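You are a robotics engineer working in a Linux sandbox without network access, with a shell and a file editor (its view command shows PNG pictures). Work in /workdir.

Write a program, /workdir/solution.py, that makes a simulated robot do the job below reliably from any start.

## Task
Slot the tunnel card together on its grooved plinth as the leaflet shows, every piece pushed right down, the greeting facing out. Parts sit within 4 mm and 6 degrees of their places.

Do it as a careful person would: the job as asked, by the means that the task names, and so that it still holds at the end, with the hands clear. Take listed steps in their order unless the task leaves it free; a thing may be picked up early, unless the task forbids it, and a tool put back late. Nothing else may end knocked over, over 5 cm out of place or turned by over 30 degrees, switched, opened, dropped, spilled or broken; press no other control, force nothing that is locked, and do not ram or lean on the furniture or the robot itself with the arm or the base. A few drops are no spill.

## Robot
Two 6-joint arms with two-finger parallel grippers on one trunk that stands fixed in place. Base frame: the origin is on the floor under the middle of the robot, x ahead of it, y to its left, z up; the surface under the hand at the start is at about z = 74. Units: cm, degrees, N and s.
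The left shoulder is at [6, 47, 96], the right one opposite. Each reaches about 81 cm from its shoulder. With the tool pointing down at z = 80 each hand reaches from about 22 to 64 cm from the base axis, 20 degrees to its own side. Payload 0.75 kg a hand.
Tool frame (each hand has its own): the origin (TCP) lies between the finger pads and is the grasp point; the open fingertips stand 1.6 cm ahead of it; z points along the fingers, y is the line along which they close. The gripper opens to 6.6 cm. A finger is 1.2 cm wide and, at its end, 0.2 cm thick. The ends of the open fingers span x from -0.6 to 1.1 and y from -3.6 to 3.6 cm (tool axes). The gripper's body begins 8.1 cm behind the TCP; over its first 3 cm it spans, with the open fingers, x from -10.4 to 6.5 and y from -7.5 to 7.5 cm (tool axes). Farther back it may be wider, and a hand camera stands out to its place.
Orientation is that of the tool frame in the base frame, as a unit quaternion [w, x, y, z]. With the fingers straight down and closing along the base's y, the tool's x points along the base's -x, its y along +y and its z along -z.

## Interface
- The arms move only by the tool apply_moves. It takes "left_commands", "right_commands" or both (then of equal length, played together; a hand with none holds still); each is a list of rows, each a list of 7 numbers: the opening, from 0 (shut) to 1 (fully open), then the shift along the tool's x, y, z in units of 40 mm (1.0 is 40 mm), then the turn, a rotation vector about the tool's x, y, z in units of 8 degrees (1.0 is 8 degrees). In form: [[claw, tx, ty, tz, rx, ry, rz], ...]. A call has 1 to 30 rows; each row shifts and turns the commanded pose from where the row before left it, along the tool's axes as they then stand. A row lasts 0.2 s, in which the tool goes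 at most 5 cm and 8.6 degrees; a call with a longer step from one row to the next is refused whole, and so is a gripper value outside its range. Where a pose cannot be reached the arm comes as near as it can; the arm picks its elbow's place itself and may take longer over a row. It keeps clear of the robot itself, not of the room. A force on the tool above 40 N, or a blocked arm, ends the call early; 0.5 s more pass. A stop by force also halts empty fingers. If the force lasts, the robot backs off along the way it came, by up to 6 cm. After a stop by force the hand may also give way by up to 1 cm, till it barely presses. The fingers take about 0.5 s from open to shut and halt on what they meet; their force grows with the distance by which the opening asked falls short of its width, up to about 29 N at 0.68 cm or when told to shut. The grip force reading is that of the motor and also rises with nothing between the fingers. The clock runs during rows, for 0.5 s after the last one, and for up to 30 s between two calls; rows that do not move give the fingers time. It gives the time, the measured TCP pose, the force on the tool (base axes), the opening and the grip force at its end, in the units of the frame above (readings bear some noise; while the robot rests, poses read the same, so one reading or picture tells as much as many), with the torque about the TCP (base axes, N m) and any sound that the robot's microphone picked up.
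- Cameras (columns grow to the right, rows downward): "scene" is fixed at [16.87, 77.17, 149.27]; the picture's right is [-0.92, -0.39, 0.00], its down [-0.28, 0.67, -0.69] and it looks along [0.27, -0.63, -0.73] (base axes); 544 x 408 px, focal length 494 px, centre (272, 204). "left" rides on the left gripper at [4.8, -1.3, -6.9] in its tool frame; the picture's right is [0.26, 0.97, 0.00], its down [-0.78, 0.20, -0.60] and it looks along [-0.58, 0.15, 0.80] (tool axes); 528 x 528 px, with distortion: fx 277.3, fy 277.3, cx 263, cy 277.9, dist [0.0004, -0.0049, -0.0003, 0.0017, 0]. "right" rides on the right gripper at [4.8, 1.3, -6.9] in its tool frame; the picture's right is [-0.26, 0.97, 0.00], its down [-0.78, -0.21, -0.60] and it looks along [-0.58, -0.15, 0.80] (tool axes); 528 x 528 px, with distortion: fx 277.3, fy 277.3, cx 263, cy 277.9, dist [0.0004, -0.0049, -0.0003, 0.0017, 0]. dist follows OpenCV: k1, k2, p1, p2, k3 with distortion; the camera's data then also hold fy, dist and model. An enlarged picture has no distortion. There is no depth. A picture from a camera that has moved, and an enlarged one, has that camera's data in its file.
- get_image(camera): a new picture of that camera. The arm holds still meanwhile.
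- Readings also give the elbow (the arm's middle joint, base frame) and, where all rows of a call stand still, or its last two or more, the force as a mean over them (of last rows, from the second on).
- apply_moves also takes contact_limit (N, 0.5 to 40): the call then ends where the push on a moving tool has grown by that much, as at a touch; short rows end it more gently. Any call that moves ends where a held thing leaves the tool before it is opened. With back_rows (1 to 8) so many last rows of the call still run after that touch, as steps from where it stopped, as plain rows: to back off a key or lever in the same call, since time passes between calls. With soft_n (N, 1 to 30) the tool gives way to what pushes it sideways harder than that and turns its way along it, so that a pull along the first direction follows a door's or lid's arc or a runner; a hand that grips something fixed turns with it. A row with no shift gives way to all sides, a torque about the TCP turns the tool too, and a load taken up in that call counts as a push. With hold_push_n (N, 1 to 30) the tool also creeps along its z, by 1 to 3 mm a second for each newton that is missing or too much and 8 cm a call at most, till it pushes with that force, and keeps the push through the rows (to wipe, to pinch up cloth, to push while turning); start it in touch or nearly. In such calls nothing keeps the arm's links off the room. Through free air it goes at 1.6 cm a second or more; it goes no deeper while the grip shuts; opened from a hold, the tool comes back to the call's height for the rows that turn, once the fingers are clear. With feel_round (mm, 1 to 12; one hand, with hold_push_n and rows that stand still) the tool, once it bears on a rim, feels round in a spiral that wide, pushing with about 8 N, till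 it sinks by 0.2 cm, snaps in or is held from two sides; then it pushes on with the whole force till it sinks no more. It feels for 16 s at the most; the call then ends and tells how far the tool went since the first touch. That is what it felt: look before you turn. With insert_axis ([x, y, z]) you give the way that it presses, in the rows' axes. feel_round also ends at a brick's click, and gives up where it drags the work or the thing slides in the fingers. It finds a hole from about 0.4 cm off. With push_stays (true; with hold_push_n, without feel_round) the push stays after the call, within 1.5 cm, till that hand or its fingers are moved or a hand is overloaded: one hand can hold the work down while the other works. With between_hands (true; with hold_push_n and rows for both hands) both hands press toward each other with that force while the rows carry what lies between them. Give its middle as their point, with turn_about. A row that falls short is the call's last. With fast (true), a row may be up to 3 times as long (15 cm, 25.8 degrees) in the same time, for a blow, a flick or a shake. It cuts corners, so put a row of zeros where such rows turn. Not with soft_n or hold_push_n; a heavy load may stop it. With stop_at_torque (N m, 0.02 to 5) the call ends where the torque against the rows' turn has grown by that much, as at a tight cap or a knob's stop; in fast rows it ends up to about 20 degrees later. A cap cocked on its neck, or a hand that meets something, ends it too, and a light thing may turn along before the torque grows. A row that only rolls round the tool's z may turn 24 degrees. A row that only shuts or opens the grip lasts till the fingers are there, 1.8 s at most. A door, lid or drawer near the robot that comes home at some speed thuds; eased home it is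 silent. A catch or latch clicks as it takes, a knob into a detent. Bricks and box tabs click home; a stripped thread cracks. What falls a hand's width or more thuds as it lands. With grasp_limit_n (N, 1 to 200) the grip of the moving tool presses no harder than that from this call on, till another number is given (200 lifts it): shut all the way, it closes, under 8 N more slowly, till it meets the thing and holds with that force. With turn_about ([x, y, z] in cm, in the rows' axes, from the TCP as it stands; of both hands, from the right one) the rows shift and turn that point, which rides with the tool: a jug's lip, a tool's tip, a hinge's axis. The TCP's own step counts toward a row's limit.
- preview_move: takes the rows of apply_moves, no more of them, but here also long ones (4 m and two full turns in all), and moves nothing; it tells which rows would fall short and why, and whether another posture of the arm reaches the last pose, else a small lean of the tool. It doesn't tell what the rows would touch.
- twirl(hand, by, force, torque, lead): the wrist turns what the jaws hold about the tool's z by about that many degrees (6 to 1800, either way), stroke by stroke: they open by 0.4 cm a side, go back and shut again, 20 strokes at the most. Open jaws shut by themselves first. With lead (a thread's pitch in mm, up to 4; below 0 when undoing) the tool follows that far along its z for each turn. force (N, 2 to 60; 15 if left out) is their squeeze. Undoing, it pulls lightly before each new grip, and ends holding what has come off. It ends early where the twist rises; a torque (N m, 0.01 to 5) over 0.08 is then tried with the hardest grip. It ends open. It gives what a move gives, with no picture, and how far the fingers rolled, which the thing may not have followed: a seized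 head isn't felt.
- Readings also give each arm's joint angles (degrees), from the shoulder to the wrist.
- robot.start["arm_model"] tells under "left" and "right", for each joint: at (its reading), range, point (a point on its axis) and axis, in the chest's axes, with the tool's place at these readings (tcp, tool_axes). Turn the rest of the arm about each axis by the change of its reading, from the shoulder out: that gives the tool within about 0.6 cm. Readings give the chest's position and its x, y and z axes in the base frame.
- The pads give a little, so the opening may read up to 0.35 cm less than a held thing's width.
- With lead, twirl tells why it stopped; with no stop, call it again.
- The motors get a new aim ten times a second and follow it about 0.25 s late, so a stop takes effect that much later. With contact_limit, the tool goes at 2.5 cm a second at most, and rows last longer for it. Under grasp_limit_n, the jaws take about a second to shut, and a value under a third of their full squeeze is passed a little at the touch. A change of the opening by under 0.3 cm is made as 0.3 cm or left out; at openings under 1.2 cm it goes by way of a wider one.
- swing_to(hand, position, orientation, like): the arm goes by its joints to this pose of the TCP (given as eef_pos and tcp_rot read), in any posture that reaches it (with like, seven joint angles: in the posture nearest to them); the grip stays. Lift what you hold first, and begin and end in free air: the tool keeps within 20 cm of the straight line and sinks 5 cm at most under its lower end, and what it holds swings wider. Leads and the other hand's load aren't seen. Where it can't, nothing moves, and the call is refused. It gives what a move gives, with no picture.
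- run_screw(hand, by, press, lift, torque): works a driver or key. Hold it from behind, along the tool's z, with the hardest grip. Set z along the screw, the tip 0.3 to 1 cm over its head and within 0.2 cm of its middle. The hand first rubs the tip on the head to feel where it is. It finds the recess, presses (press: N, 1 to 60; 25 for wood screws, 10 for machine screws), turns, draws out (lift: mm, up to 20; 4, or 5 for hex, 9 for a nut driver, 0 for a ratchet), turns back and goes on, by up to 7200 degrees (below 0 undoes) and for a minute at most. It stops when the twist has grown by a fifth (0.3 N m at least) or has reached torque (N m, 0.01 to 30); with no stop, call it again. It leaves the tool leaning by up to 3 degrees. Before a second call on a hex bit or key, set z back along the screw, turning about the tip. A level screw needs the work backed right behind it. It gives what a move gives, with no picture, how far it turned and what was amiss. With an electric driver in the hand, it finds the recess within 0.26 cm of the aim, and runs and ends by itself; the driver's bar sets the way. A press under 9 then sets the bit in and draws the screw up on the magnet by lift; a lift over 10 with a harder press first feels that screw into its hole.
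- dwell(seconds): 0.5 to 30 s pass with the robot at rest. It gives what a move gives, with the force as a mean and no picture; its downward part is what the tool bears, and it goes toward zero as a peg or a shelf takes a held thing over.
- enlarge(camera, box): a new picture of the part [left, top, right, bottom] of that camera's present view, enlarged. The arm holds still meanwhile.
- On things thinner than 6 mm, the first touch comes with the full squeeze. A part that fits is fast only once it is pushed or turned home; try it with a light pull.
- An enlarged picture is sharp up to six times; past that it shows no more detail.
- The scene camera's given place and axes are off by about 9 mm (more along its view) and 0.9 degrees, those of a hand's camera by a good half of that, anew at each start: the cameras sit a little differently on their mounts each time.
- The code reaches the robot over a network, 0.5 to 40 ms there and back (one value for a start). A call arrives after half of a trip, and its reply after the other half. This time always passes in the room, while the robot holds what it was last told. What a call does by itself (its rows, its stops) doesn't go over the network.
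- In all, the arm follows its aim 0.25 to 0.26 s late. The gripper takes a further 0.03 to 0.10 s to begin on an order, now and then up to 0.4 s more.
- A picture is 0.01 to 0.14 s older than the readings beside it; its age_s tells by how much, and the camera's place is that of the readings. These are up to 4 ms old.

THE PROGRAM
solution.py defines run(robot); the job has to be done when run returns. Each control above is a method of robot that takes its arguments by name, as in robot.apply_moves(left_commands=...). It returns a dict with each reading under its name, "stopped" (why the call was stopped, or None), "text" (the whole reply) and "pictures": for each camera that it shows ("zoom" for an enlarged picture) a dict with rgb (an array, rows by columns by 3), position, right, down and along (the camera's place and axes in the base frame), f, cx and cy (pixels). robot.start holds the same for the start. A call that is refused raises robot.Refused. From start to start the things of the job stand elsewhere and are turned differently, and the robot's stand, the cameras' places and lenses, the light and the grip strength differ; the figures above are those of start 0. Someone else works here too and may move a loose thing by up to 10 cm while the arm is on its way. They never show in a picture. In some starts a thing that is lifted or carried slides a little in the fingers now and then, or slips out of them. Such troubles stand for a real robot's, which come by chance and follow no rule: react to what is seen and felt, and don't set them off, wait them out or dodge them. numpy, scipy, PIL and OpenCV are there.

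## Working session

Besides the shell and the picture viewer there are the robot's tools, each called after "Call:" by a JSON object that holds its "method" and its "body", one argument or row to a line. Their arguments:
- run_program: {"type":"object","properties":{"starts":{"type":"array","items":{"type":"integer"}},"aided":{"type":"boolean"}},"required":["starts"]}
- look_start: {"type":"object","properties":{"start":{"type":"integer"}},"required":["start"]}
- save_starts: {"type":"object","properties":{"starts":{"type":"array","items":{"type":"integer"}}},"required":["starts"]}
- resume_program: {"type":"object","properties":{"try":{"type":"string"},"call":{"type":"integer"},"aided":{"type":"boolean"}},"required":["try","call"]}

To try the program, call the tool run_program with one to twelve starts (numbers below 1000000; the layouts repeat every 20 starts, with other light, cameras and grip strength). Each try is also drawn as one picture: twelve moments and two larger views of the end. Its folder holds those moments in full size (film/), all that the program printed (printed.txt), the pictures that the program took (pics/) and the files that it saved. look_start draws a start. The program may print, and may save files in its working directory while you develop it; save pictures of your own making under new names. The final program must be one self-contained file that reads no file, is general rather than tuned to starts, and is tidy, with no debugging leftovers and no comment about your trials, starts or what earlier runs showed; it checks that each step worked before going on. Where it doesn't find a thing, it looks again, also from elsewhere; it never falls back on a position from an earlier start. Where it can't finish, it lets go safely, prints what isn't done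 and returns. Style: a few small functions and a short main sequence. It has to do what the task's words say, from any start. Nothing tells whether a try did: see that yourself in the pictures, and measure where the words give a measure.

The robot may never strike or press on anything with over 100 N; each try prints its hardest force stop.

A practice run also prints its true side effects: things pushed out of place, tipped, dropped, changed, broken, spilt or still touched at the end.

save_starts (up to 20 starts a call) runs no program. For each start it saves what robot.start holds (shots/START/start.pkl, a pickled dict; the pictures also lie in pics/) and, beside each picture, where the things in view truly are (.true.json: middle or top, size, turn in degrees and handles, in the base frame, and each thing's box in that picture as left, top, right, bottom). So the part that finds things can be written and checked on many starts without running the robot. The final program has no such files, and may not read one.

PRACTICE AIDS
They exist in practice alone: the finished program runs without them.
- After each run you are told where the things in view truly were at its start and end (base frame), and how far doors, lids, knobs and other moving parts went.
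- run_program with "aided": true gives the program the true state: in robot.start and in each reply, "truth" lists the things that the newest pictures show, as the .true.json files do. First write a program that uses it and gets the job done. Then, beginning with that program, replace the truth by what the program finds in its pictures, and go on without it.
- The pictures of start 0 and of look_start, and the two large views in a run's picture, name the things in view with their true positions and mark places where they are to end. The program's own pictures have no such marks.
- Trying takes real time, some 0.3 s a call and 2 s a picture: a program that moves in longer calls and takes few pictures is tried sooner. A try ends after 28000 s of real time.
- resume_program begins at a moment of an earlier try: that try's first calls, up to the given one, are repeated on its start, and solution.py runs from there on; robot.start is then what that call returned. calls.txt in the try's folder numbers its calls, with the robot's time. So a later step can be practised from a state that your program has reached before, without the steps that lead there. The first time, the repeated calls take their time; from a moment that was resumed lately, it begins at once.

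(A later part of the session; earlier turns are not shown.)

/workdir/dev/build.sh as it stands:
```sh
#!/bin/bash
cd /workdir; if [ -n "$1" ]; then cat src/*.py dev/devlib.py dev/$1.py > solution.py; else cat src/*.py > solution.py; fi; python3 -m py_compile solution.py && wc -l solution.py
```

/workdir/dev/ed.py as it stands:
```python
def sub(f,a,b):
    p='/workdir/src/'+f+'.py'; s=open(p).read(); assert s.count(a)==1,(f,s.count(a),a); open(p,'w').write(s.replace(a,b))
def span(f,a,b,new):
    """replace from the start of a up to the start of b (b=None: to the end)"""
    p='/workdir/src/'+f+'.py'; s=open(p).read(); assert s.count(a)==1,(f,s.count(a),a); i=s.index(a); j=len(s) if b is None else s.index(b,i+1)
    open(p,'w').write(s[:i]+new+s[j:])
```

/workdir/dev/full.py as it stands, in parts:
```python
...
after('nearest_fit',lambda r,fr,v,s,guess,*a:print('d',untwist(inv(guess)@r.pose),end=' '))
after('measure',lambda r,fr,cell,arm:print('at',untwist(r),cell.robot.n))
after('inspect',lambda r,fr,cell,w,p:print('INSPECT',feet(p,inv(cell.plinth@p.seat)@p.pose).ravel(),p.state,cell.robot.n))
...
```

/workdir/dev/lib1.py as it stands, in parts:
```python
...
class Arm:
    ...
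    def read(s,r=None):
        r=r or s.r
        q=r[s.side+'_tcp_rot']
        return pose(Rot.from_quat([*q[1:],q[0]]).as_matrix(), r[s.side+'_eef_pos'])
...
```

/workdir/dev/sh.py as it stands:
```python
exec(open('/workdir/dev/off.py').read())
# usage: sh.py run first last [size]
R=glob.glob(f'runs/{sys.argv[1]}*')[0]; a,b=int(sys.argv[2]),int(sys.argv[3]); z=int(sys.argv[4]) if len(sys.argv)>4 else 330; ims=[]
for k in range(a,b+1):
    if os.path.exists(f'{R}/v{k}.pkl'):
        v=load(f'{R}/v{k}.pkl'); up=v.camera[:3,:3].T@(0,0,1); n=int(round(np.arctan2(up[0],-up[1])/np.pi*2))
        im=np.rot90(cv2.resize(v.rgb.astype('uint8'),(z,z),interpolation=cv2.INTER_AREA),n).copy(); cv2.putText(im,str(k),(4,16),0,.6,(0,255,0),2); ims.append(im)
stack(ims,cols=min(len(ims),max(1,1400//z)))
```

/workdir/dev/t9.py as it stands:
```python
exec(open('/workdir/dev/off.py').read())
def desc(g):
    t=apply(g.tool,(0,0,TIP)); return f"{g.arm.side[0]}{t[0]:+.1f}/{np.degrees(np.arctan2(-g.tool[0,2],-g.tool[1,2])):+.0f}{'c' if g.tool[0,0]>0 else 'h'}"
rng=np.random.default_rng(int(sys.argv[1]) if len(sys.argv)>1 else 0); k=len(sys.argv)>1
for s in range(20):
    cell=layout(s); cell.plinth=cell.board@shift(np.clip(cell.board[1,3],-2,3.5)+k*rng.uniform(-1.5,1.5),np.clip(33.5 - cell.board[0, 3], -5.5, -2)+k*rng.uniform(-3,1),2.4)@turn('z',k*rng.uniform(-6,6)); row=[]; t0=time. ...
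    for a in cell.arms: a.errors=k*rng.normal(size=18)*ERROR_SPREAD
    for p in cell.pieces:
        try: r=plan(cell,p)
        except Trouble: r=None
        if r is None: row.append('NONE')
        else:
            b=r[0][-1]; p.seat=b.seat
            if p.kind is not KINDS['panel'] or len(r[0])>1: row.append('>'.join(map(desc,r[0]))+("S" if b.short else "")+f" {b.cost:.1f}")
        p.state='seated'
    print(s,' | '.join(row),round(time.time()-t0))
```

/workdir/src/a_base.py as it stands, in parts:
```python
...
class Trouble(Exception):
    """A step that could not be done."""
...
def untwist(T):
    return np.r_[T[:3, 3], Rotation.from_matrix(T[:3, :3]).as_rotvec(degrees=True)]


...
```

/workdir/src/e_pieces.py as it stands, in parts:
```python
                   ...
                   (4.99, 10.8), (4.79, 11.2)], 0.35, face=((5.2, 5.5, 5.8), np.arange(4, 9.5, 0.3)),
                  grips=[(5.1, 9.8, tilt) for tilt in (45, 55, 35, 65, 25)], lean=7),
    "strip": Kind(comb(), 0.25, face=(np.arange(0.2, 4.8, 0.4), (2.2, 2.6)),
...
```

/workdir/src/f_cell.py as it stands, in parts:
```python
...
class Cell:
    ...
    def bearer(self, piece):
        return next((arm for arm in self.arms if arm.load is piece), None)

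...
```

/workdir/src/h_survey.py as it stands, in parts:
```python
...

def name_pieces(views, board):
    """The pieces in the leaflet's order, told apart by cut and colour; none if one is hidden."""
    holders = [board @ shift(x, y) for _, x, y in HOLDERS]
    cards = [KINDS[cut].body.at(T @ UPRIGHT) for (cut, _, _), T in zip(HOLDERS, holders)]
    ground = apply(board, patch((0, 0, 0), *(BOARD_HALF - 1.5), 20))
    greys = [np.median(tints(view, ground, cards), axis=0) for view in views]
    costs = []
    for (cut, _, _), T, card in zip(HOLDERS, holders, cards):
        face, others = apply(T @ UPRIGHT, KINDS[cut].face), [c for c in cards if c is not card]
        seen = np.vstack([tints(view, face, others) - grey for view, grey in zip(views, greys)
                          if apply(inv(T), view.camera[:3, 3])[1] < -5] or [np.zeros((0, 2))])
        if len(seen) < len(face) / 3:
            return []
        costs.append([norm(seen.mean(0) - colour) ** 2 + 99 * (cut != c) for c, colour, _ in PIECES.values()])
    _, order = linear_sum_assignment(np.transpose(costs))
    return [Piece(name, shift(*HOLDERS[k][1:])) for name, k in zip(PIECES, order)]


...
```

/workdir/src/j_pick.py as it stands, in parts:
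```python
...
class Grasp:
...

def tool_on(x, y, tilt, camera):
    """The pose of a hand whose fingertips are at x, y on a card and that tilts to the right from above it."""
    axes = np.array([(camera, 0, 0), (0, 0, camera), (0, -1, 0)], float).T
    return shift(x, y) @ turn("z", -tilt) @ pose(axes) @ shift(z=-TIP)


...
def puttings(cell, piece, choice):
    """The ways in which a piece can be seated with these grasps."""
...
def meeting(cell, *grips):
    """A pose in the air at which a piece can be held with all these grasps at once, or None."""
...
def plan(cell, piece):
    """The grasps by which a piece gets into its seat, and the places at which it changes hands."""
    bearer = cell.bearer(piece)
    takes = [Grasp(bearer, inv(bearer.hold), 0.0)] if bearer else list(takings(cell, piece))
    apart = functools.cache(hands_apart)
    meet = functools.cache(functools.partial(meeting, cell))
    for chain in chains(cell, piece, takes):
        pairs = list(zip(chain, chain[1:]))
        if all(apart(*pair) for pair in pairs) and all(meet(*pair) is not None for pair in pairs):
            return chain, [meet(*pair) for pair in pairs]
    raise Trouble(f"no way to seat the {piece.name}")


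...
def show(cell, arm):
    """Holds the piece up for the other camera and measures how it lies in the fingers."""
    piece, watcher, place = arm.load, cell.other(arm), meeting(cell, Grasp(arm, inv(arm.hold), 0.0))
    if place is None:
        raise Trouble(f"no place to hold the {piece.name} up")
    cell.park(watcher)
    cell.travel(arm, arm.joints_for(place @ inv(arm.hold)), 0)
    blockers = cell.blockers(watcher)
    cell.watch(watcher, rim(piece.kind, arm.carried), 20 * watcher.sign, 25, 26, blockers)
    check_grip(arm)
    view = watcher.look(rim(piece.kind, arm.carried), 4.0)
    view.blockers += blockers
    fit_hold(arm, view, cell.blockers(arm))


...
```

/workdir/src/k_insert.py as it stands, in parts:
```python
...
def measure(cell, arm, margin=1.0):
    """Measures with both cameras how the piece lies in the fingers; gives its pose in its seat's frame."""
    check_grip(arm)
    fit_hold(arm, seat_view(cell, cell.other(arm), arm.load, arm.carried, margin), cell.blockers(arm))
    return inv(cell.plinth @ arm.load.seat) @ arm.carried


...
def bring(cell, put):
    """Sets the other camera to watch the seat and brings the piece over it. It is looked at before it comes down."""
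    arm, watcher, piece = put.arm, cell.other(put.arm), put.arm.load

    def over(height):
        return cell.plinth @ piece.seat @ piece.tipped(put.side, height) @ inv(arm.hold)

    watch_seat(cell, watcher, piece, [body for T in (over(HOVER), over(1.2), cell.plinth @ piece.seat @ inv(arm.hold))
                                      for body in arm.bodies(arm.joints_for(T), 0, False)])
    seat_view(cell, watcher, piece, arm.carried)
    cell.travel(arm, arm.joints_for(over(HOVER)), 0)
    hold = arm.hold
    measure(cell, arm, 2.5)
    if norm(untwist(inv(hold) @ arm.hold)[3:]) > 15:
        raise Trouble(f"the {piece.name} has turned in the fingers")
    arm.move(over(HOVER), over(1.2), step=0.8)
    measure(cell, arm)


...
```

Call:
{"method": "run_program", "body": {
  "starts": [72,73,74,75,76,77,78,79,80,84],
  "aided": true
}}

```text
start 72: the program ran to its end; ended at 459 s after 163 calls; force stops 0; side effects: layer back is still touched; picture: runs/064_start72/film.png
truly, at the start (base frame, cm): grooved plinth middle [39.9, 9.6, 76.3], turned 27.0 degrees; yellow back panel middle [47.2, 41.1, 80.7], turned -91.0 degrees; purple frame middle [36.1, -22.3, 80.7], turned -91.0 degrees; green frame middle [27.9, 41.5, 80.7], turned -91.0 degrees; pink frame middle [45.5, -22.5, 80.7], turned -91.0 degrees; white frame middle [37.3, 41.3, 80.7], turned -91.0 degrees; slotted strip middle [41.8, 26.2, 76.8], turned -91.0 degrees; slotted strip middle [32.3, 26.4, 76.8], turned -91.0 degrees; orange card butterfly middle [26.9, -19.3, 78.1], turned -91.0 degrees; blue card butterfly middle [27.1, -7.3, 78.1], turned -91.0 degrees; greeting plaque middle [39.1, -7.4, 76.9], turned -91.0 degrees; grey project board middle [36.5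, 9.5, 75.1], turned -91.0 degrees; tunnel card leaflet middle [64.4, 7.8, 87.3], turned -95.0 degrees
truly, at the end (base frame, cm): grooved plinth middle [32.4, 5.8, 76.3], turned -88.0 degrees; yellow back panel middle [37.9, 6.8, 89.6], turned -89.0 degrees; purple frame middle [36.0, -22.3, 80.7], turned -91.0 degrees; green frame middle [27.8, 41.5, 80.7], turned -91.0 degrees; pink frame middle [45.5, -22.5, 80.7], turned -91.0 degrees; white frame middle [37.3, 41.3, 80.7], turned -91.0 degrees; slotted strip middle [41.8, 26.2, 76.8], turned -91.0 degrees; slotted strip middle [32.3, 26.4, 76.8], turned -91.0 degrees; orange card butterfly middle [26.9, -19.3, 78.1], turned -91.0 degrees; blue card butterfly middle [27.1, -7.3, 78.1], turned -91.0 degrees; greeting plaque middle [39.1, -7.4, 76.9], turned -91.0 degrees; grey project board middle [36.5, 9.5, 75.1], turned -91.0 degrees; tunnel card leaflet middle [64.4, 7.8, 87.3], turned -95.0 degrees
Not done: CRASH TypeError('<lambda>() takes 4 positional arguments but 5 were given')
yel 7.75 t12 pur 28.26 t4 y-3 gre 36.23 t4 y-3 pin 31.29 t4 y-3 whi 36.30 t4 y-3 lef 18.72 y87 rig 27.82 y87 ora 30.29 y-3 blu 7.86 y-3 gre 18.34 y-3

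start 73: the program ran to its end; ended at 412 s after 152 calls; force stops 0; side effects: layer back is still touched; picture: runs/064_start73/film.png
truly, at the start (base frame, cm): grooved plinth middle [45.7, 2.8, 76.3], turned 161.0 degrees; yellow back panel middle [58.0, 35.3, 80.7], turned -90.0 degrees; purple frame middle [48.2, -28.3, 80.7], turned -90.0 degrees; green frame middle [38.7, 35.3, 80.7], turned -90.0 degrees; pink frame middle [57.7, -28.3, 80.7], turned -90.0 degrees; white frame middle [48.2, 35.3, 80.7], turned -90.0 degrees; slotted strip middle [53.0, 20.3, 76.8], turned -90.0 degrees; slotted strip middle [43.5, 20.3, 76.8], turned -90.0 degrees; orange card butterfly middle [39.0, -25.5, 78.1], turned -90.0 degrees; blue card butterfly middle [39.0, -13.5, 78.1], turned -90.0 degrees; greeting plaque middle [51.0, -13.3, 76.9], turned -90.0 degrees; grey project board middle [48.0, 3.5, 75.1], turned -90.0 degrees
truly, at the end (base frame, cm): grooved plinth middle [42.3, 0.6, 76.3], turned -92.0 degrees; yellow back panel middle [47.7, 1.4, 89.4], turned -93.0 degrees; purple frame middle [48.2, -28.3, 80.7], turned -90.0 degrees; green frame middle [38.7, 35.3, 80.7], turned -90.0 degrees; pink frame middle [57.7, -28.3, 80.7], turned -90.0 degrees; white frame middle [48.1, 35.3, 80.7], turned -90.0 degrees; slotted strip middle [53.0, 20.3, 76.8], turned -90.0 degrees; slotted strip middle [43.5, 20.3, 76.8], turned -90.0 degrees; orange card butterfly middle [39.0, -25.5, 78.1], turned -90.0 degrees; blue card butterfly middle [39.0, -13.5, 78.1], turned -90.0 degrees; greeting plaque middle [51.0, -13.3, 76.9], turned -90.0 degrees; grey project board middle [48.0, 3.5, 75.1], turned -90.0 degrees; tunnel card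 leaflet middle [76.8, -4.4, 87.3], turned -94.0 degrees
Not done: CRASH TypeError('<lambda>() takes 4 positional arguments but 5 were given')
yel 7.58 t11 pur 28.87 t4 gre 35.20 t4 pin 32.87 t4 whi 35.56 t4 lef 18.02 y-88 rig 27.03 y-88 ora 31.57 blu 9.09 gre 20.56

start 74: the program ran to its end; ended at 274 s after 102 calls; force stops 0; side effects: layer back is still touched; picture: runs/064_start74/film.png
truly, at the start (base frame, cm): grooved plinth middle [38.0, -1.0, 76.3], turned -90.0 degrees; yellow back panel middle [47.1, 30.7, 80.7], turned -90.0 degrees; purple frame middle [37.2, -32.8, 80.7], turned -90.0 degrees; green frame middle [27.8, 30.8, 80.7], turned -90.0 degrees; pink frame middle [46.6, -32.9, 80.7], turned -90.0 degrees; white frame middle [37.3, 30.8, 80.7], turned -90.0 degrees; slotted strip middle [42.1, 15.7, 76.8], turned -90.0 degrees; slotted strip middle [32.6, 15.8, 76.8], turned -90.0 degrees; orange card butterfly middle [27.9, -30.0, 78.1], turned -90.0 degrees; blue card butterfly middle [28.0, -18.0, 78.1], turned -90.0 degrees; greeting plaque middle [40.0, -17.9, 76.9], turned -90.0 degrees; grey project board middle [37.0, -1.0, 75.1], turned -90.0 degrees; tunnel card leaflet middle [67.1, -4.8, 87.3], turned -98.0 degrees
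truly, at the end (base frame, cm): grooved plinth middle [33.4, 0.5, 76.3], turned -93.0 degrees; yellow back panel middle [39.0, 2.1, 87.1], turned -92.0 degrees; purple frame middle [37.2, -32.8, 80.7], turned -90.0 degrees; green frame middle [27.8, 30.8, 80.7], turned -90.0 degrees; pink frame middle [46.6, -32.9, 80.7], turned -90.0 degrees; white frame middle [37.3, 30.8, 80.7], turned -90.0 degrees; slotted strip middle [42.1, 15.7, 76.8], turned -90.0 degrees; slotted strip middle [32.6, 15.8, 76.8], turned -90.0 degrees; orange card butterfly middle [27.9, -30.0, 78.1], turned -90.0 degrees; blue card butterfly middle [28.0, -18.0, 78.1], turned -90.0 degrees; greeting plaque middle [40.0, -17.9, 76.9], turned -90.0 degrees; grey project board middle [37.0, -1.0, 75.1], turned -90.0 degrees; tunnel card leaflet middle [67.1, -4.8, 87.3], turned -98.0 degrees
Not done: CRASH TypeError('<lambda>() takes 4 positional arguments but 5 were given')
yel 5.54 t9 pur 33.12 t3 y3 gre 31.30 t3 y3 pin 36.02 t3 y3 whi 30.82 t3 y3 lef 14.96 y-87 rig 23.17 y-87 ora 36.07 y3 blu 13.51 y3 gre 22.71 y3

start 75: the program ran to its end; ended at 361 s after 135 calls; force stops 0; side effects: layer back is still touched; picture: runs/064_start75/film.png
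truly, at the start (base frame, cm): grooved plinth middle [38.4, 13.3, 76.3], turned 160.0 degrees; yellow back panel middle [53.0, 45.3, 80.7], turned -90.0 degrees; purple frame middle [43.2, -18.3, 80.7], turned -90.0 degrees; green frame middle [33.7, 45.3, 80.7], turned -90.0 degrees; pink frame middle [52.7, -18.3, 80.7], turned -90.0 degrees; white frame middle [43.2, 45.3, 80.7], turned -90.0 degrees; slotted strip middle [48.0, 30.3, 76.8], turned -90.0 degrees; slotted strip middle [38.5, 30.3, 76.8], turned -90.0 degrees; orange card butterfly middle [34.0, -15.5, 78.1], turned -90.0 degrees; blue card butterfly middle [34.0, -3.5, 78.1], turned -90.0 degrees; greeting plaque middle [46.0, -3.3, 76.9], turned -90.0 degrees; grey project board middle [43.0, 13.5, 75.1], turned -90.0 degrees
truly, at the end (base frame, cm): grooved plinth middle [37.3, 9.9, 76.3], turned -89.0 degrees; yellow back panel middle [42.3, 11.0, 89.2], turned -90.0 degrees; purple frame middle [43.2, -18.3, 80.7], turned -90.0 degrees; green frame middle [33.7, 45.3, 80.7], turned -90.0 degrees; pink frame middle [52.7, -18.3, 80.7], turned -90.0 degrees; white frame middle [43.1, 45.3, 80.7], turned -90.0 degrees; slotted strip middle [48.0, 30.3, 76.8], turned -90.0 degrees; slotted strip middle [38.5, 30.3, 76.8], turned -90.0 degrees; orange card butterfly middle [34.0, -15.5, 78.1], turned -90.0 degrees; blue card butterfly middle [34.0, -3.5, 78.1], turned -90.0 degrees; greeting plaque middle [46.0, -3.3, 76.9], turned -90.0 degrees; grey project board middle [43.0, 13.5, 75.1], turned -90.0 degrees; tunnel card leaflet middle [71.6, 10.5, 87.3], turned -95.0 degrees
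Not done: CRASH TypeError('<lambda>() takes 4 positional arguments but 5 were given')
yel 7.41 t12 pur 28.37 t4 gre 35.80 t4 pin 32.25 t4 whi 36.35 t4 lef 18.51 y89 rig 27.59 y89 ora 30.67 blu 8.16 gre 19.87

start 76: the program ran to its end; ended at 303 s after 109 calls; force stops 0; side effects: layer back is still touched; picture: runs/064_start76/film.png
truly, at the start (base frame, cm): grooved plinth middle [41.1, -0.1, 76.3], turned -80.0 degrees; yellow back panel middle [53.0, 30.3, 80.7], turned -90.0 degrees; purple frame middle [43.2, -33.3, 80.7], turned -90.0 degrees; green frame middle [33.7, 30.3, 80.7], turned -90.0 degrees; pink frame middle [52.7, -33.3, 80.7], turned -90.0 degrees; white frame middle [43.2, 30.3, 80.7], turned -90.0 degrees; slotted strip middle [48.0, 15.3, 76.8], turned -90.0 degrees; slotted strip middle [38.5, 15.3, 76.8], turned -90.0 degrees; orange card butterfly middle [34.0, -30.5, 78.1], turned -90.0 degrees; blue card butterfly middle [34.0, -18.5, 78.1], turned -90.0 degrees; greeting plaque middle [46.0, -18.3, 76.9], turned -90.0 degrees; grey project board middle [43.0, -1.5, 75.1], turned -90.0 degrees; tunnel card leaflet middle [69.6, -5.7, 87.3], turned -90.0 degrees
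truly, at the end (base frame, cm): grooved plinth middle [38.3, -0.4, 76.3], turned -92.0 degrees; yellow back panel middle [43.6, 0.5, 89.2], turned -92.0 degrees; purple frame middle [43.2, -33.3, 80.7], turned -90.0 degrees; green frame middle [33.7, 30.3, 80.7], turned -90.0 degrees; pink frame middle [52.7, -33.3, 80.7], turned -90.0 degrees; white frame middle [43.2, 30.3, 80.7], turned -90.0 degrees; slotted strip middle [48.0, 15.3, 76.8], turned -90.0 degrees; slotted strip middle [38.5, 15.3, 76.8], turned -90.0 degrees; orange card butterfly middle [34.0, -30.5, 78.1], turned -90.0 degrees; blue card butterfly middle [34.0, -18.5, 78.1], turned -90.0 degrees; greeting plaque middle [46.0, -18.3, 76.9], turned -90.0 degrees; grey project board middle [43.0, -1.5, 75.1], turned -90.0 degrees; tunnel card leaflet middle [69.6, -5.7, 87.3], turned -90.0 degrees
Not done: CRASH TypeError('<lambda>() takes 4 positional arguments but 5 were given')
yel 7.40 t11 pur 32.81 t3 gre 31.44 t3 pin 36.02 t3 whi 31.46 t3 lef 15.04 y-88 rig 23.43 y-88 ora 35.56 blu 13.01 gre 22.86

start 77: the program ran to its end; ended at 418 s after 146 calls; force stops 0; side effects: layer back is still touched; picture: runs/064_start77/film.png
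truly, at the start (base frame, cm): grooved plinth middle [43.9, 3.4, 76.3], turned 43.0 degrees; yellow back panel middle [52.5, 35.3, 80.7], turned -92.0 degrees; purple frame middle [40.4, -27.9, 80.7], turned -92.0 degrees; green frame middle [33.2, 36.0, 80.7], turned -92.0 degrees; pink frame middle [49.8, -28.2, 80.7], turned -92.0 degrees; white frame middle [42.7, 35.7, 80.7], turned -92.0 degrees; slotted strip middle [46.9, 20.5, 76.8], turned -92.0 degrees; slotted strip middle [37.4, 20.9, 76.8], turned -92.0 degrees; orange card butterfly middle [31.2, -24.7, 78.1], turned -92.0 degrees; blue card butterfly middle [31.7, -12.7, 78.1], turned -92.0 degrees; greeting plaque middle [43.7, -13.0, 76.9], turned -92.0 degrees; grey project board middle [41.3, 3.9, 75.1], turned -92.0 degrees
truly, at the end (base frame, cm): grooved plinth middle [34.4, 1.0, 76.3], turned -90.0 degrees; yellow back panel middle [39.7, 2.0, 89.5], turned -90.0 degrees; purple frame middle [40.3, -27.9, 80.7], turned -92.0 degrees; green frame middle [33.2, 36.0, 80.7], turned -92.0 degrees; pink frame middle [49.8, -28.2, 80.7], turned -92.0 degrees; white frame middle [42.6, 35.7, 80.7], turned -92.0 degrees; slotted strip middle [46.9, 20.5, 76.8], turned -92.0 degrees; slotted strip middle [37.4, 20.9, 76.8], turned -92.0 degrees; orange card butterfly middle [31.2, -24.7, 78.1], turned -92.0 degrees; blue card butterfly middle [31.7, -12.7, 78.1], turned -92.0 degrees; greeting plaque middle [43.7, -13.0, 76.9], turned -92.0 degrees; grey project board middle [41.3, 3.9, 75.1], turned -92.0 degrees; tunnel card leaflet middle [71.4, 0.7, 87.3], turned -89.0 degrees
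Not done: CRASH TypeError('<lambda>() takes 4 positional arguments but 5 were given')
yel 7.68 t11 pur 29.00 t4 gre 35.15 t4 pin 33.13 t4 whi 36.24 t4 lef 18.15 y88 rig 27.18 y88 ora 31.04 blu 8.62 gre 20.92

start 78: the program ran to its end; ended at 421 s after 150 calls; force stops 0; side effects: layer back is still touched; picture: runs/064_start78/film.png
truly, at the start (base frame, cm): grooved plinth middle [40.7, 8.7, 76.3], turned 77.0 degrees; yellow back panel middle [55.7, 41.4, 80.7], turned -89.0 degrees; purple frame middle [46.8, -22.3, 80.7], turned -89.0 degrees; green frame middle [36.4, 41.2, 80.7], turned -89.0 degrees; pink frame middle [56.3, -22.1, 80.7], turned -89.0 degrees; white frame middle [45.9, 41.3, 80.7], turned -89.0 degrees; slotted strip middle [50.9, 26.4, 76.8], turned -89.0 degrees; slotted strip middle [41.4, 26.2, 76.8], turned -89.0 degrees; orange card butterfly middle [37.6, -19.6, 78.1], turned -89.0 degrees; blue card butterfly middle [37.4, -7.6, 78.1], turned -89.0 degrees; greeting plaque middle [49.4, -7.2, 76.9], turned -89.0 degrees; grey project board middle [46.1, 9.5, 75.1], turned -89.0 degrees; tunnel card leaflet middle [75.5, 8.0, 87.3], turned -83.0 degrees
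truly, at the end (base frame, cm): grooved plinth middle [40.6, 6.0, 76.3], turned -88.0 degrees; yellow back panel middle [45.8, 7.3, 89.5], turned -89.0 degrees; purple frame middle [46.8, -22.3, 80.7], turned -89.0 degrees; green frame middle [36.3, 41.2, 80.7], turned -89.0 degrees; pink frame middle [56.3, -22.1, 80.7], turned -89.0 degrees; white frame middle [45.8, 41.3, 80.7], turned -89.0 degrees; slotted strip middle [50.9, 26.4, 76.8], turned -89.0 degrees; slotted strip middle [41.4, 26.2, 76.8], turned -89.0 degrees; orange card butterfly middle [37.6, -19.6, 78.1], turned -89.0 degrees; blue card butterfly middle [37.4, -7.6, 78.1], turned -89.0 degrees; greeting plaque middle [49.4, -7.2, 76.9], turned -89.0 degrees; grey project board middle [46.1, 9.5, 75.1], turned -89.0 degrees; tunnel card leaflet middle [75.5, 8.0, 87.3], turned -83.0 degrees
Not done: CRASH TypeError('<lambda>() takes 4 positional arguments but 5 were given')
yel 7.70 t11 pur 28.56 t4 gre 35.68 t4 pin 32.30 t4 whi 36.16 t4 lef 18.33 y89 rig 27.39 y89 ora 30.80 blu 8.28 gre 19.87

start 79: the program ran to its end; ended at 397 s after 145 calls; force stops 0; side effects: layer back is still touched; picture: runs/064_start79/film.png
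truly, at the start (base frame, cm): grooved plinth middle [38.7, 13.5, 76.3], turned 30.0 degrees; yellow back panel middle [52.3, 45.5, 80.7], turned -91.0 degrees; purple frame middle [41.8, -18.0, 80.7], turned -91.0 degrees; green frame middle [33.0, 45.7, 80.7], turned -91.0 degrees; pink frame middle [51.3, -18.1, 80.7], turned -91.0 degrees; white frame middle [42.5, 45.6, 80.7], turned -91.0 degrees; slotted strip middle [47.1, 30.5, 76.8], turned -91.0 degrees; slotted strip middle [37.6, 30.6, 76.8], turned -91.0 degrees; orange card butterfly middle [32.6, -15.1, 78.1], turned -91.0 degrees; blue card butterfly middle [32.7, -3.1, 78.1], turned -91.0 degrees; greeting plaque middle [44.7, -3.0, 76.9], turned -91.0 degrees; grey project board middle [41.9, 13.8, 75.1], turned -91.0 degrees; tunnel card leaflet middle [71.3, 13.1, 87.3], turned -81.0 degrees
truly, at the end (base frame, cm): grooved plinth middle [36.4, 10.4, 76.3], turned -90.0 degrees; yellow back panel middle [41.6, 11.4, 89.6], turned -91.0 degrees; purple frame middle [41.7, -18.0, 80.7], turned -91.0 degrees; green frame middle [32.9, 45.7, 80.7], turned -91.0 degrees; pink frame middle [51.2, -18.1, 80.7], turned -91.0 degrees; white frame middle [42.4, 45.6, 80.7], turned -91.0 degrees; slotted strip middle [47.1, 30.5, 76.8], turned -91.0 degrees; slotted strip middle [37.6, 30.6, 76.8], turned -91.0 degrees; orange card butterfly middle [32.6, -15.1, 78.1], turned -91.0 degrees; blue card butterfly middle [32.7, -3.1, 78.1], turned -91.0 degrees; greeting plaque middle [44.7, -3.0, 76.9], turned -91.0 degrees; grey project board middle [41.9, 13.8, 75.1], turned -91.0 degrees; tunnel card leaflet middle [71.3, 13.1, 87.3], turned -81.0 degrees
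Not done: CRASH TypeError('<lambda>() takes 4 positional arguments but 5 were given')
yel 7.79 t12 pur 28.46 t4 gre 35.72 t4 pin 32.23 t4 whi 36.16 t4 lef 18.37 y89 rig 27.44 y89 ora 30.83 blu 8.30 gre 19.78

start 80: the program ran to its end; ended at 439 s after 160 calls; force stops 0; side effects: layer back is still touched; picture: runs/064_start80/film.png
truly, at the start (base frame, cm): grooved plinth middle [43.7, 11.2, 76.3], turned 87.0 degrees; yellow back panel middle [50.7, 45.0, 80.7], turned -90.0 degrees; purple frame middle [41.3, -18.6, 80.7], turned -90.0 degrees; green frame middle [31.4, 44.9, 80.7], turned -90.0 degrees; pink frame middle [50.8, -18.6, 80.7], turned -90.0 degrees; white frame middle [40.9, 45.0, 80.7], turned -90.0 degrees; slotted strip middle [45.8, 30.0, 76.8], turned -90.0 degrees; slotted strip middle [36.3, 30.0, 76.8], turned -90.0 degrees; orange card butterfly middle [32.0, -15.9, 78.1], turned -90.0 degrees; blue card butterfly middle [32.0, -3.9, 78.1], turned -90.0 degrees; greeting plaque middle [44.0, -3.6, 76.9], turned -90.0 degrees; grey project board middle [40.9, 13.2, 75.1], turned -90.0 degrees; tunnel card leaflet middle [70.1, 5.7, 87.3], turned -94.0 degrees
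truly, at the end (base frame, cm): grooved plinth middle [35.6, 10.5, 76.3], turned -87.0 degrees; yellow back panel middle [40.4, 11.8, 89.4], turned -89.0 degrees; purple frame middle [41.2, -18.6, 80.7], turned -90.0 degrees; green frame middle [31.3, 44.9, 80.7], turned -90.0 degrees; pink frame middle [50.7, -18.6, 80.7], turned -90.0 degrees; white frame middle [40.8, 45.0, 80.7], turned -90.0 degrees; slotted strip middle [45.8, 30.0, 76.8], turned -90.0 degrees; slotted strip middle [36.3, 30.0, 76.8], turned -90.0 degrees; orange card butterfly middle [32.0, -15.9, 78.1], turned -90.0 degrees; blue card butterfly middle [32.0, -3.9, 78.1], turned -90.0 degrees; greeting plaque middle [44.0, -3.6, 76.9], turned -90.0 degrees; grey project board middle [40.9, 13.2, 75.1], turned -90.0 degrees; tunnel card leaflet middle [70.1, 5.7, 87.3], turned -94.0 degrees
Not done: CRASH TypeError('<lambda>() takes 4 positional arguments but 5 were given')
yel 7.63 t12 pur 29.38 t4 y-3 gre 34.86 t4 y-3 pin 32.89 t4 y-3 whi 35.42 t4 y-3 lef 17.74 y87 rig 26.73 y87 ora 31.51 y-3 blu 8.97 y-3 gre 20.10 y-3

start 84: the program ran to its end; ended at 299 s after 109 calls; force stops 0; side effects: layer back is still touched; picture: runs/064_start84/film.png
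truly, at the start (base frame, cm): grooved plinth middle [46.8, 4.4, 76.3], turned -91.0 degrees; yellow back panel middle [56.4, 36.0, 80.7], turned -91.0 degrees; purple frame middle [45.4, -27.4, 80.7], turned -91.0 degrees; green frame middle [37.1, 36.4, 80.7], turned -91.0 degrees; pink frame middle [54.9, -27.6, 80.7], turned -91.0 degrees; white frame middle [46.6, 36.2, 80.7], turned -91.0 degrees; slotted strip middle [51.1, 21.1, 76.8], turned -91.0 degrees; slotted strip middle [41.6, 21.3, 76.8], turned -91.0 degrees; orange card butterfly middle [36.2, -24.4, 78.1], turned -91.0 degrees; blue card butterfly middle [36.5, -12.4, 78.1], turned -91.0 degrees; greeting plaque middle [48.5, -12.5, 76.9], turned -91.0 degrees; grey project board middle [45.8, 4.4, 75.1], turned -91.0 degrees; tunnel card leaflet middle [75.9, -1.7, 87.3], turned -91.0 degrees
truly, at the end (base frame, cm): grooved plinth middle [39.8, 2.1, 76.3], turned -89.0 degrees; yellow back panel middle [45.0, 3.0, 89.3], turned -90.0 degrees; purple frame middle [45.4, -27.4, 80.7], turned -91.0 degrees; green frame middle [37.1, 36.4, 80.7], turned -91.0 degrees; pink frame middle [54.9, -27.6, 80.7], turned -91.0 degrees; white frame middle [46.6, 36.2, 80.7], turned -91.0 degrees; slotted strip middle [51.1, 21.1, 76.8], turned -91.0 degrees; slotted strip middle [41.6, 21.3, 76.8], turned -91.0 degrees; orange card butterfly middle [36.2, -24.4, 78.1], turned -91.0 degrees; blue card butterfly middle [36.5, -12.4, 78.1], turned -91.0 degrees; greeting plaque middle [48.5, -12.5, 76.9], turned -91.0 degrees; grey project board middle [45.8, 4.4, 75.1], turned -91.0 degrees; tunnel card leaflet middle [75.9, -1.7, 87.3], turned -91.0 degrees
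Not done: CRASH TypeError('<lambda>() takes 4 positional arguments but 5 were given')
yel 7.47 t10 pur 29.65 t3 gre 34.58 t3 pin 33.43 t3 whi 35.33 t3 lef 17.52 y88 rig 26.48 y88 ora 31.76 blu 9.24 gre 20.82
```

```bash
cd /workdir; sed -i "s/after('measure',lambda r,fr,cell,arm:/after('measure',lambda r,fr,cell,arm,*a:/" dev/full.py; dev/build.sh full; tail -12 runs/064_start74/log.txt | cut -c1-250 | head -8
```

```text
1738 solution.py
  File "solution.py", line 1514, in put_in
    bring(cell, put)
    ~~~~~^^^^^^^^^^^
  File "solution.py", line 1374, in bring
    measure(cell, arm, 2.5)
    ~~~~~~~^^^^^^^^^^^^^^^^
  File "solution.py", line 1690, in w
    r=g(*a,**k); f(r,sys._getframe(1),*a,**k); return r
```

Call:
{"method": "run_program", "body": {
  "starts": [75],
  "aided": true
}}

```text
start 75: the program ran to its end; ended at 1195 s after 592 calls; force stops 0; side effects: none; picture: runs/065_start75/film.png
truly, at the start (base frame, cm): grooved plinth middle [38.4, 13.3, 76.3], turned 160.0 degrees; yellow back panel middle [53.0, 45.3, 80.7], turned -90.0 degrees; purple frame middle [43.2, -18.3, 80.7], turned -90.0 degrees; green frame middle [33.7, 45.3, 80.7], turned -90.0 degrees; pink frame middle [52.7, -18.3, 80.7], turned -90.0 degrees; white frame middle [43.2, 45.3, 80.7], turned -90.0 degrees; slotted strip middle [48.0, 30.3, 76.8], turned -90.0 degrees; slotted strip middle [38.5, 30.3, 76.8], turned -90.0 degrees; orange card butterfly middle [34.0, -15.5, 78.1], turned -90.0 degrees; blue card butterfly middle [34.0, -3.5, 78.1], turned -90.0 degrees; greeting plaque middle [46.0, -3.3, 76.9], turned -90.0 degrees; grey project board middle [43.0, 13.5, 75.1], turned -90.0 degrees
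truly, at the end (base frame, cm): grooved plinth middle [36.5, 10.0, 76.3], turned -91.0 degrees; yellow back panel middle [42.3, 9.9, 81.9], turned -91.0 degrees; purple frame middle [40.3, 9.9, 81.9], turned -91.0 degrees; green frame middle [38.3, 10.0, 81.9], turned -91.0 degrees; pink frame middle [36.3, 10.0, 81.9], turned -91.0 degrees; white frame middle [34.3, 10.1, 81.9], turned -91.0 degrees; slotted strip middle [38.2, 4.8, 87.3], turned -2.0 degrees; slotted strip middle [38.4, 15.2, 87.3], turned -2.0 degrees; orange card butterfly middle [32.4, 15.4, 79.3], turned -91.0 degrees; blue card butterfly middle [32.2, 4.9, 79.3], turned -91.0 degrees; greeting plaque middle [30.3, 10.1, 78.1], turned -91.0 degrees; grey project board middle [42.7, 13.4, 75.1], turned -90.0 degrees

yel 0.00 pur 0.03 gre 0.03 pin 0.00 whi 0.06 lef 0.09 rig 0.03 ora 0.03 blu 0.13 gre 0.01
```

```bash
cd /workdir; grep -A5 "^== yell" runs/064_start74/log.txt | cut -c1-250; tail -3 runs/064_start74/truth.txt | grep -o "^[0-9]*\|yellow [^;]*"; python3 dev/sh.py 064_start74 95 102 400
```

```text
== yellow back panel waiting l-5.1/-45h 0.04 -1 0 85
L 0.73 [-0.06  0.01 -0.02  0.21  0.02 -0.06]
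L 0.64 [-0.01 -0.03  0.04 -0.42  0.01 -0.01]
closed [-0.1  -0.06  0.03] 0.12 94
P 0.82 [-0.01  0.01  0.03] P 0.84 [ 0.01 -0.01 -0.03] 0.26 0.26 0.82 d [ -0.17  -0.98  -0.01  -0.09   0.4  -13.9 ] Traceback (most recent call last):
  File "solution.py", line 1724, in logged
97
yellow [47.2, 30.9, 83.5] -90.0 0
100
yellow [39.0, 2.1, 87.1] -92.0 9
101
yellow [39.0, 2.1, 87.1] -92.0 9
```

View /workdir/pics/a.png

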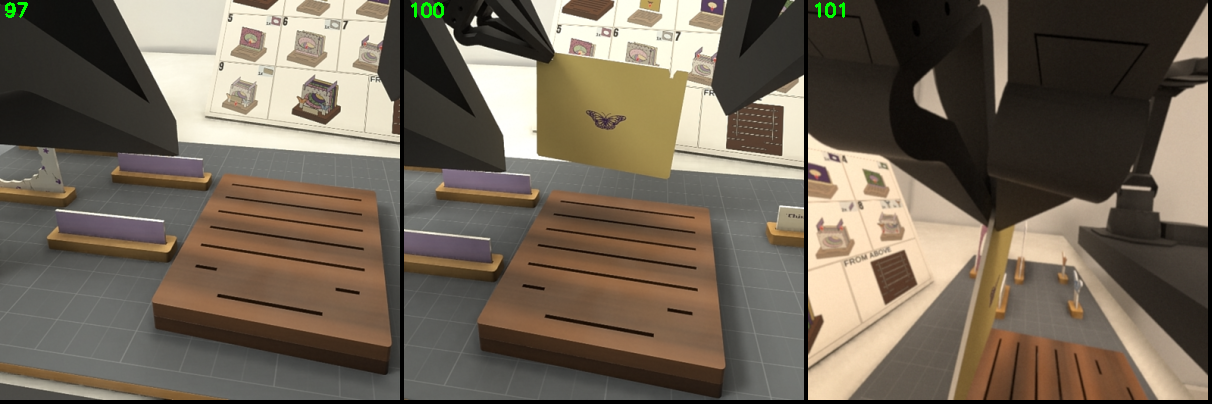

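```bash
cd /workdir; python3 - <<'F'
exec(open('/workdir/dev/ed.py').read())
sub('e_pieces','grips=[(5.1, 9.8, tilt) for tilt in (45, 55, 35, 65, 25)], lean=7)','''grips=[(4.0, 8.7, 45), *((4.8, 9.5, tilt) for tilt in (45, 55, 35, 65, 25)), (5.1, 9.8, 55)], lean=7)''')
sub('k_insert','''    hold = arm.hold
    measure(cell, arm, 2.5)
    if norm(untwist(inv(hold) @ arm.hold)[3:]) > 15:
        raise Trouble(f"the {piece.name} has turned in the fingers")
''','''    measure(cell, arm, 2.5)
    if norm(untwist(put.tool @ arm.hold)[3:]) > 12 and not any(
            way.seat is put.seat and way.side == put.side for way in puttings(cell, piece, [held(arm)])):
        raise Trouble(f"the {piece.name} has turned in the fingers")
''')
sub('j_pick','takes = [Grasp(bearer, inv(bearer.hold), 0.0)] if','takes = [held(bearer)] if')
sub('j_pick','meeting(cell, Grasp(arm, inv(arm.hold), 0.0))','meeting(cell, held(arm))')
sub('j_pick','def tool_on(','''def held(arm):
    return Grasp(arm, inv(arm.hold), 0.0)


def tool_on(''')
F
sed -i "s/if p.kind is not KINDS\['panel'\] or len(r\[0\])>1: row/if p.kind is KINDS['panel']: row/" dev/t9.py; python3 dev/t9.py 1 | cut -c1-150 | head -20; dev/build.sh full
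```

```text
0 l-4.0/-45h 0.1 | r+4.8/+45c 0.5 | l-4.8/-45h 0.5 | r+4.8/+45c 0.5 | l-4.8/-45h 0.5 6
1 l-4.0/-45h 0.1 | r+4.8/+45c 0.5 | l-4.8/-45h 0.5 | r+4.8/+45c 0.5 | l-4.8/-45h 0.5 5
2 l-4.0/-45h 0.1 | r+4.8/+45c 0.5 | l-4.8/-45h 0.5 | r+4.8/+45c 0.5 | l-4.8/-45h 0.5 6
3 l-4.0/-45h 0.1 | l-4.8/-45h 0.5 | l-4.8/-45h 0.5 | l-4.8/-45h 0.5 | l-4.8/-45h 0.5 6
4 l-4.0/-45h 0.1 | r+4.8/+45c 0.5 | l-4.8/-45h 0.5 | r+4.8/+45c 0.5 | l-4.8/-45h 0.5 5
5 l-4.0/-45h 0.1 | r+4.8/+45c 0.5 | l-4.8/-45h 0.5 | r+4.8/+45c 0.5 | l-4.8/-45h 0.5 5
6 l-4.0/-45h 0.1 | r+4.8/+45c 0.5 | l-4.8/-45h 0.5 | r+4.8/+45c 0.5 | l-4.8/-45h 0.5 6
7 l-4.0/-45h 0.1 | l-4.8/-45h 0.5 | l-4.8/-45h 0.5 | r+5.1/+55c 0.5 | l-4.8/-45h 0.5 7
8 l-4.0/-45h 0.1 | l-4.8/-45h 0.5 | l-4.8/-45h 0.5 | r+5.1/+55c 0.5 | l-4.8/-45h 0.5 7
9 l-4.0/-45h 0.1 | r+4.8/+45c 0.5 | l-4.8/-45h 0.5 | r+4.8/+45c 0.5 | l-4.8/-45h 0.5 5
10 l-4.0/-45h 0.1 | l-4.8/-45h 0.5 | l-4.8/-45h 0.5 | r+5.1/+55c 0.5 | l-4.8/-45h 0.5 7
11 l-4.0/-45h 0.1 | r+4.8/+45c 0.5 | l-4.8/-45h 0.5 | r+4.8/+45c 0.5 | l-4.8/-45h 0.5 5
12 l-4.0/-45h 0.1 | r+4.8/+45c 0.5 | l-4.8/-45h 0.5 | r+4.8/+45c 0.5 | l-4.8/-45h 0.5 5
13 l-4.0/-45h 0.1 | r+4.8/+45c 0.5 | l-4.8/-45h 0.5 | r+4.8/+45c 0.5 | l-4.8/-45h 0.5 4
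14 l-4.0/-45h 0.1 | r+4.8/+45c 0.5 | l-4.8/-45h 0.5 | r+4.8/+45c 0.5 | l-4.8/-45h 0.5 5
15 l-4.0/-45h 0.1 | r+4.8/+45c 0.5 | l-4.8/-45h 0.5 | r+4.8/+45c 0.5 | l-4.8/-45h 0.5 5
16 l-4.0/-45h 0.1 | r+4.8/+45c 0.5 | l-4.8/-45h 0.5 | r+4.8/+45c 0.5 | l-4.8/-45h 0.5 4
17 l-4.0/-45h 0.1 | r+4.8/+45c 0.5 | l-4.8/-45h 0.5 | r+4.8/+45c 0.5 | l-4.8/-45h 0.5 4
18 l-4.0/-45h 0.1 | r+4.8/+45c 0.5 | l-4.8/-45h 0.5 | r+4.8/+45c 0.5 | l-4.8/-45h 0.5 4
19 l-4.0/-45h 0.1 | r+4.8/+45c 0.5 | l-4.8/-45h 0.5 | r+5.1/+55c 0.5 | l-4.8/-45h 0.5 5
1742 solution.py
```

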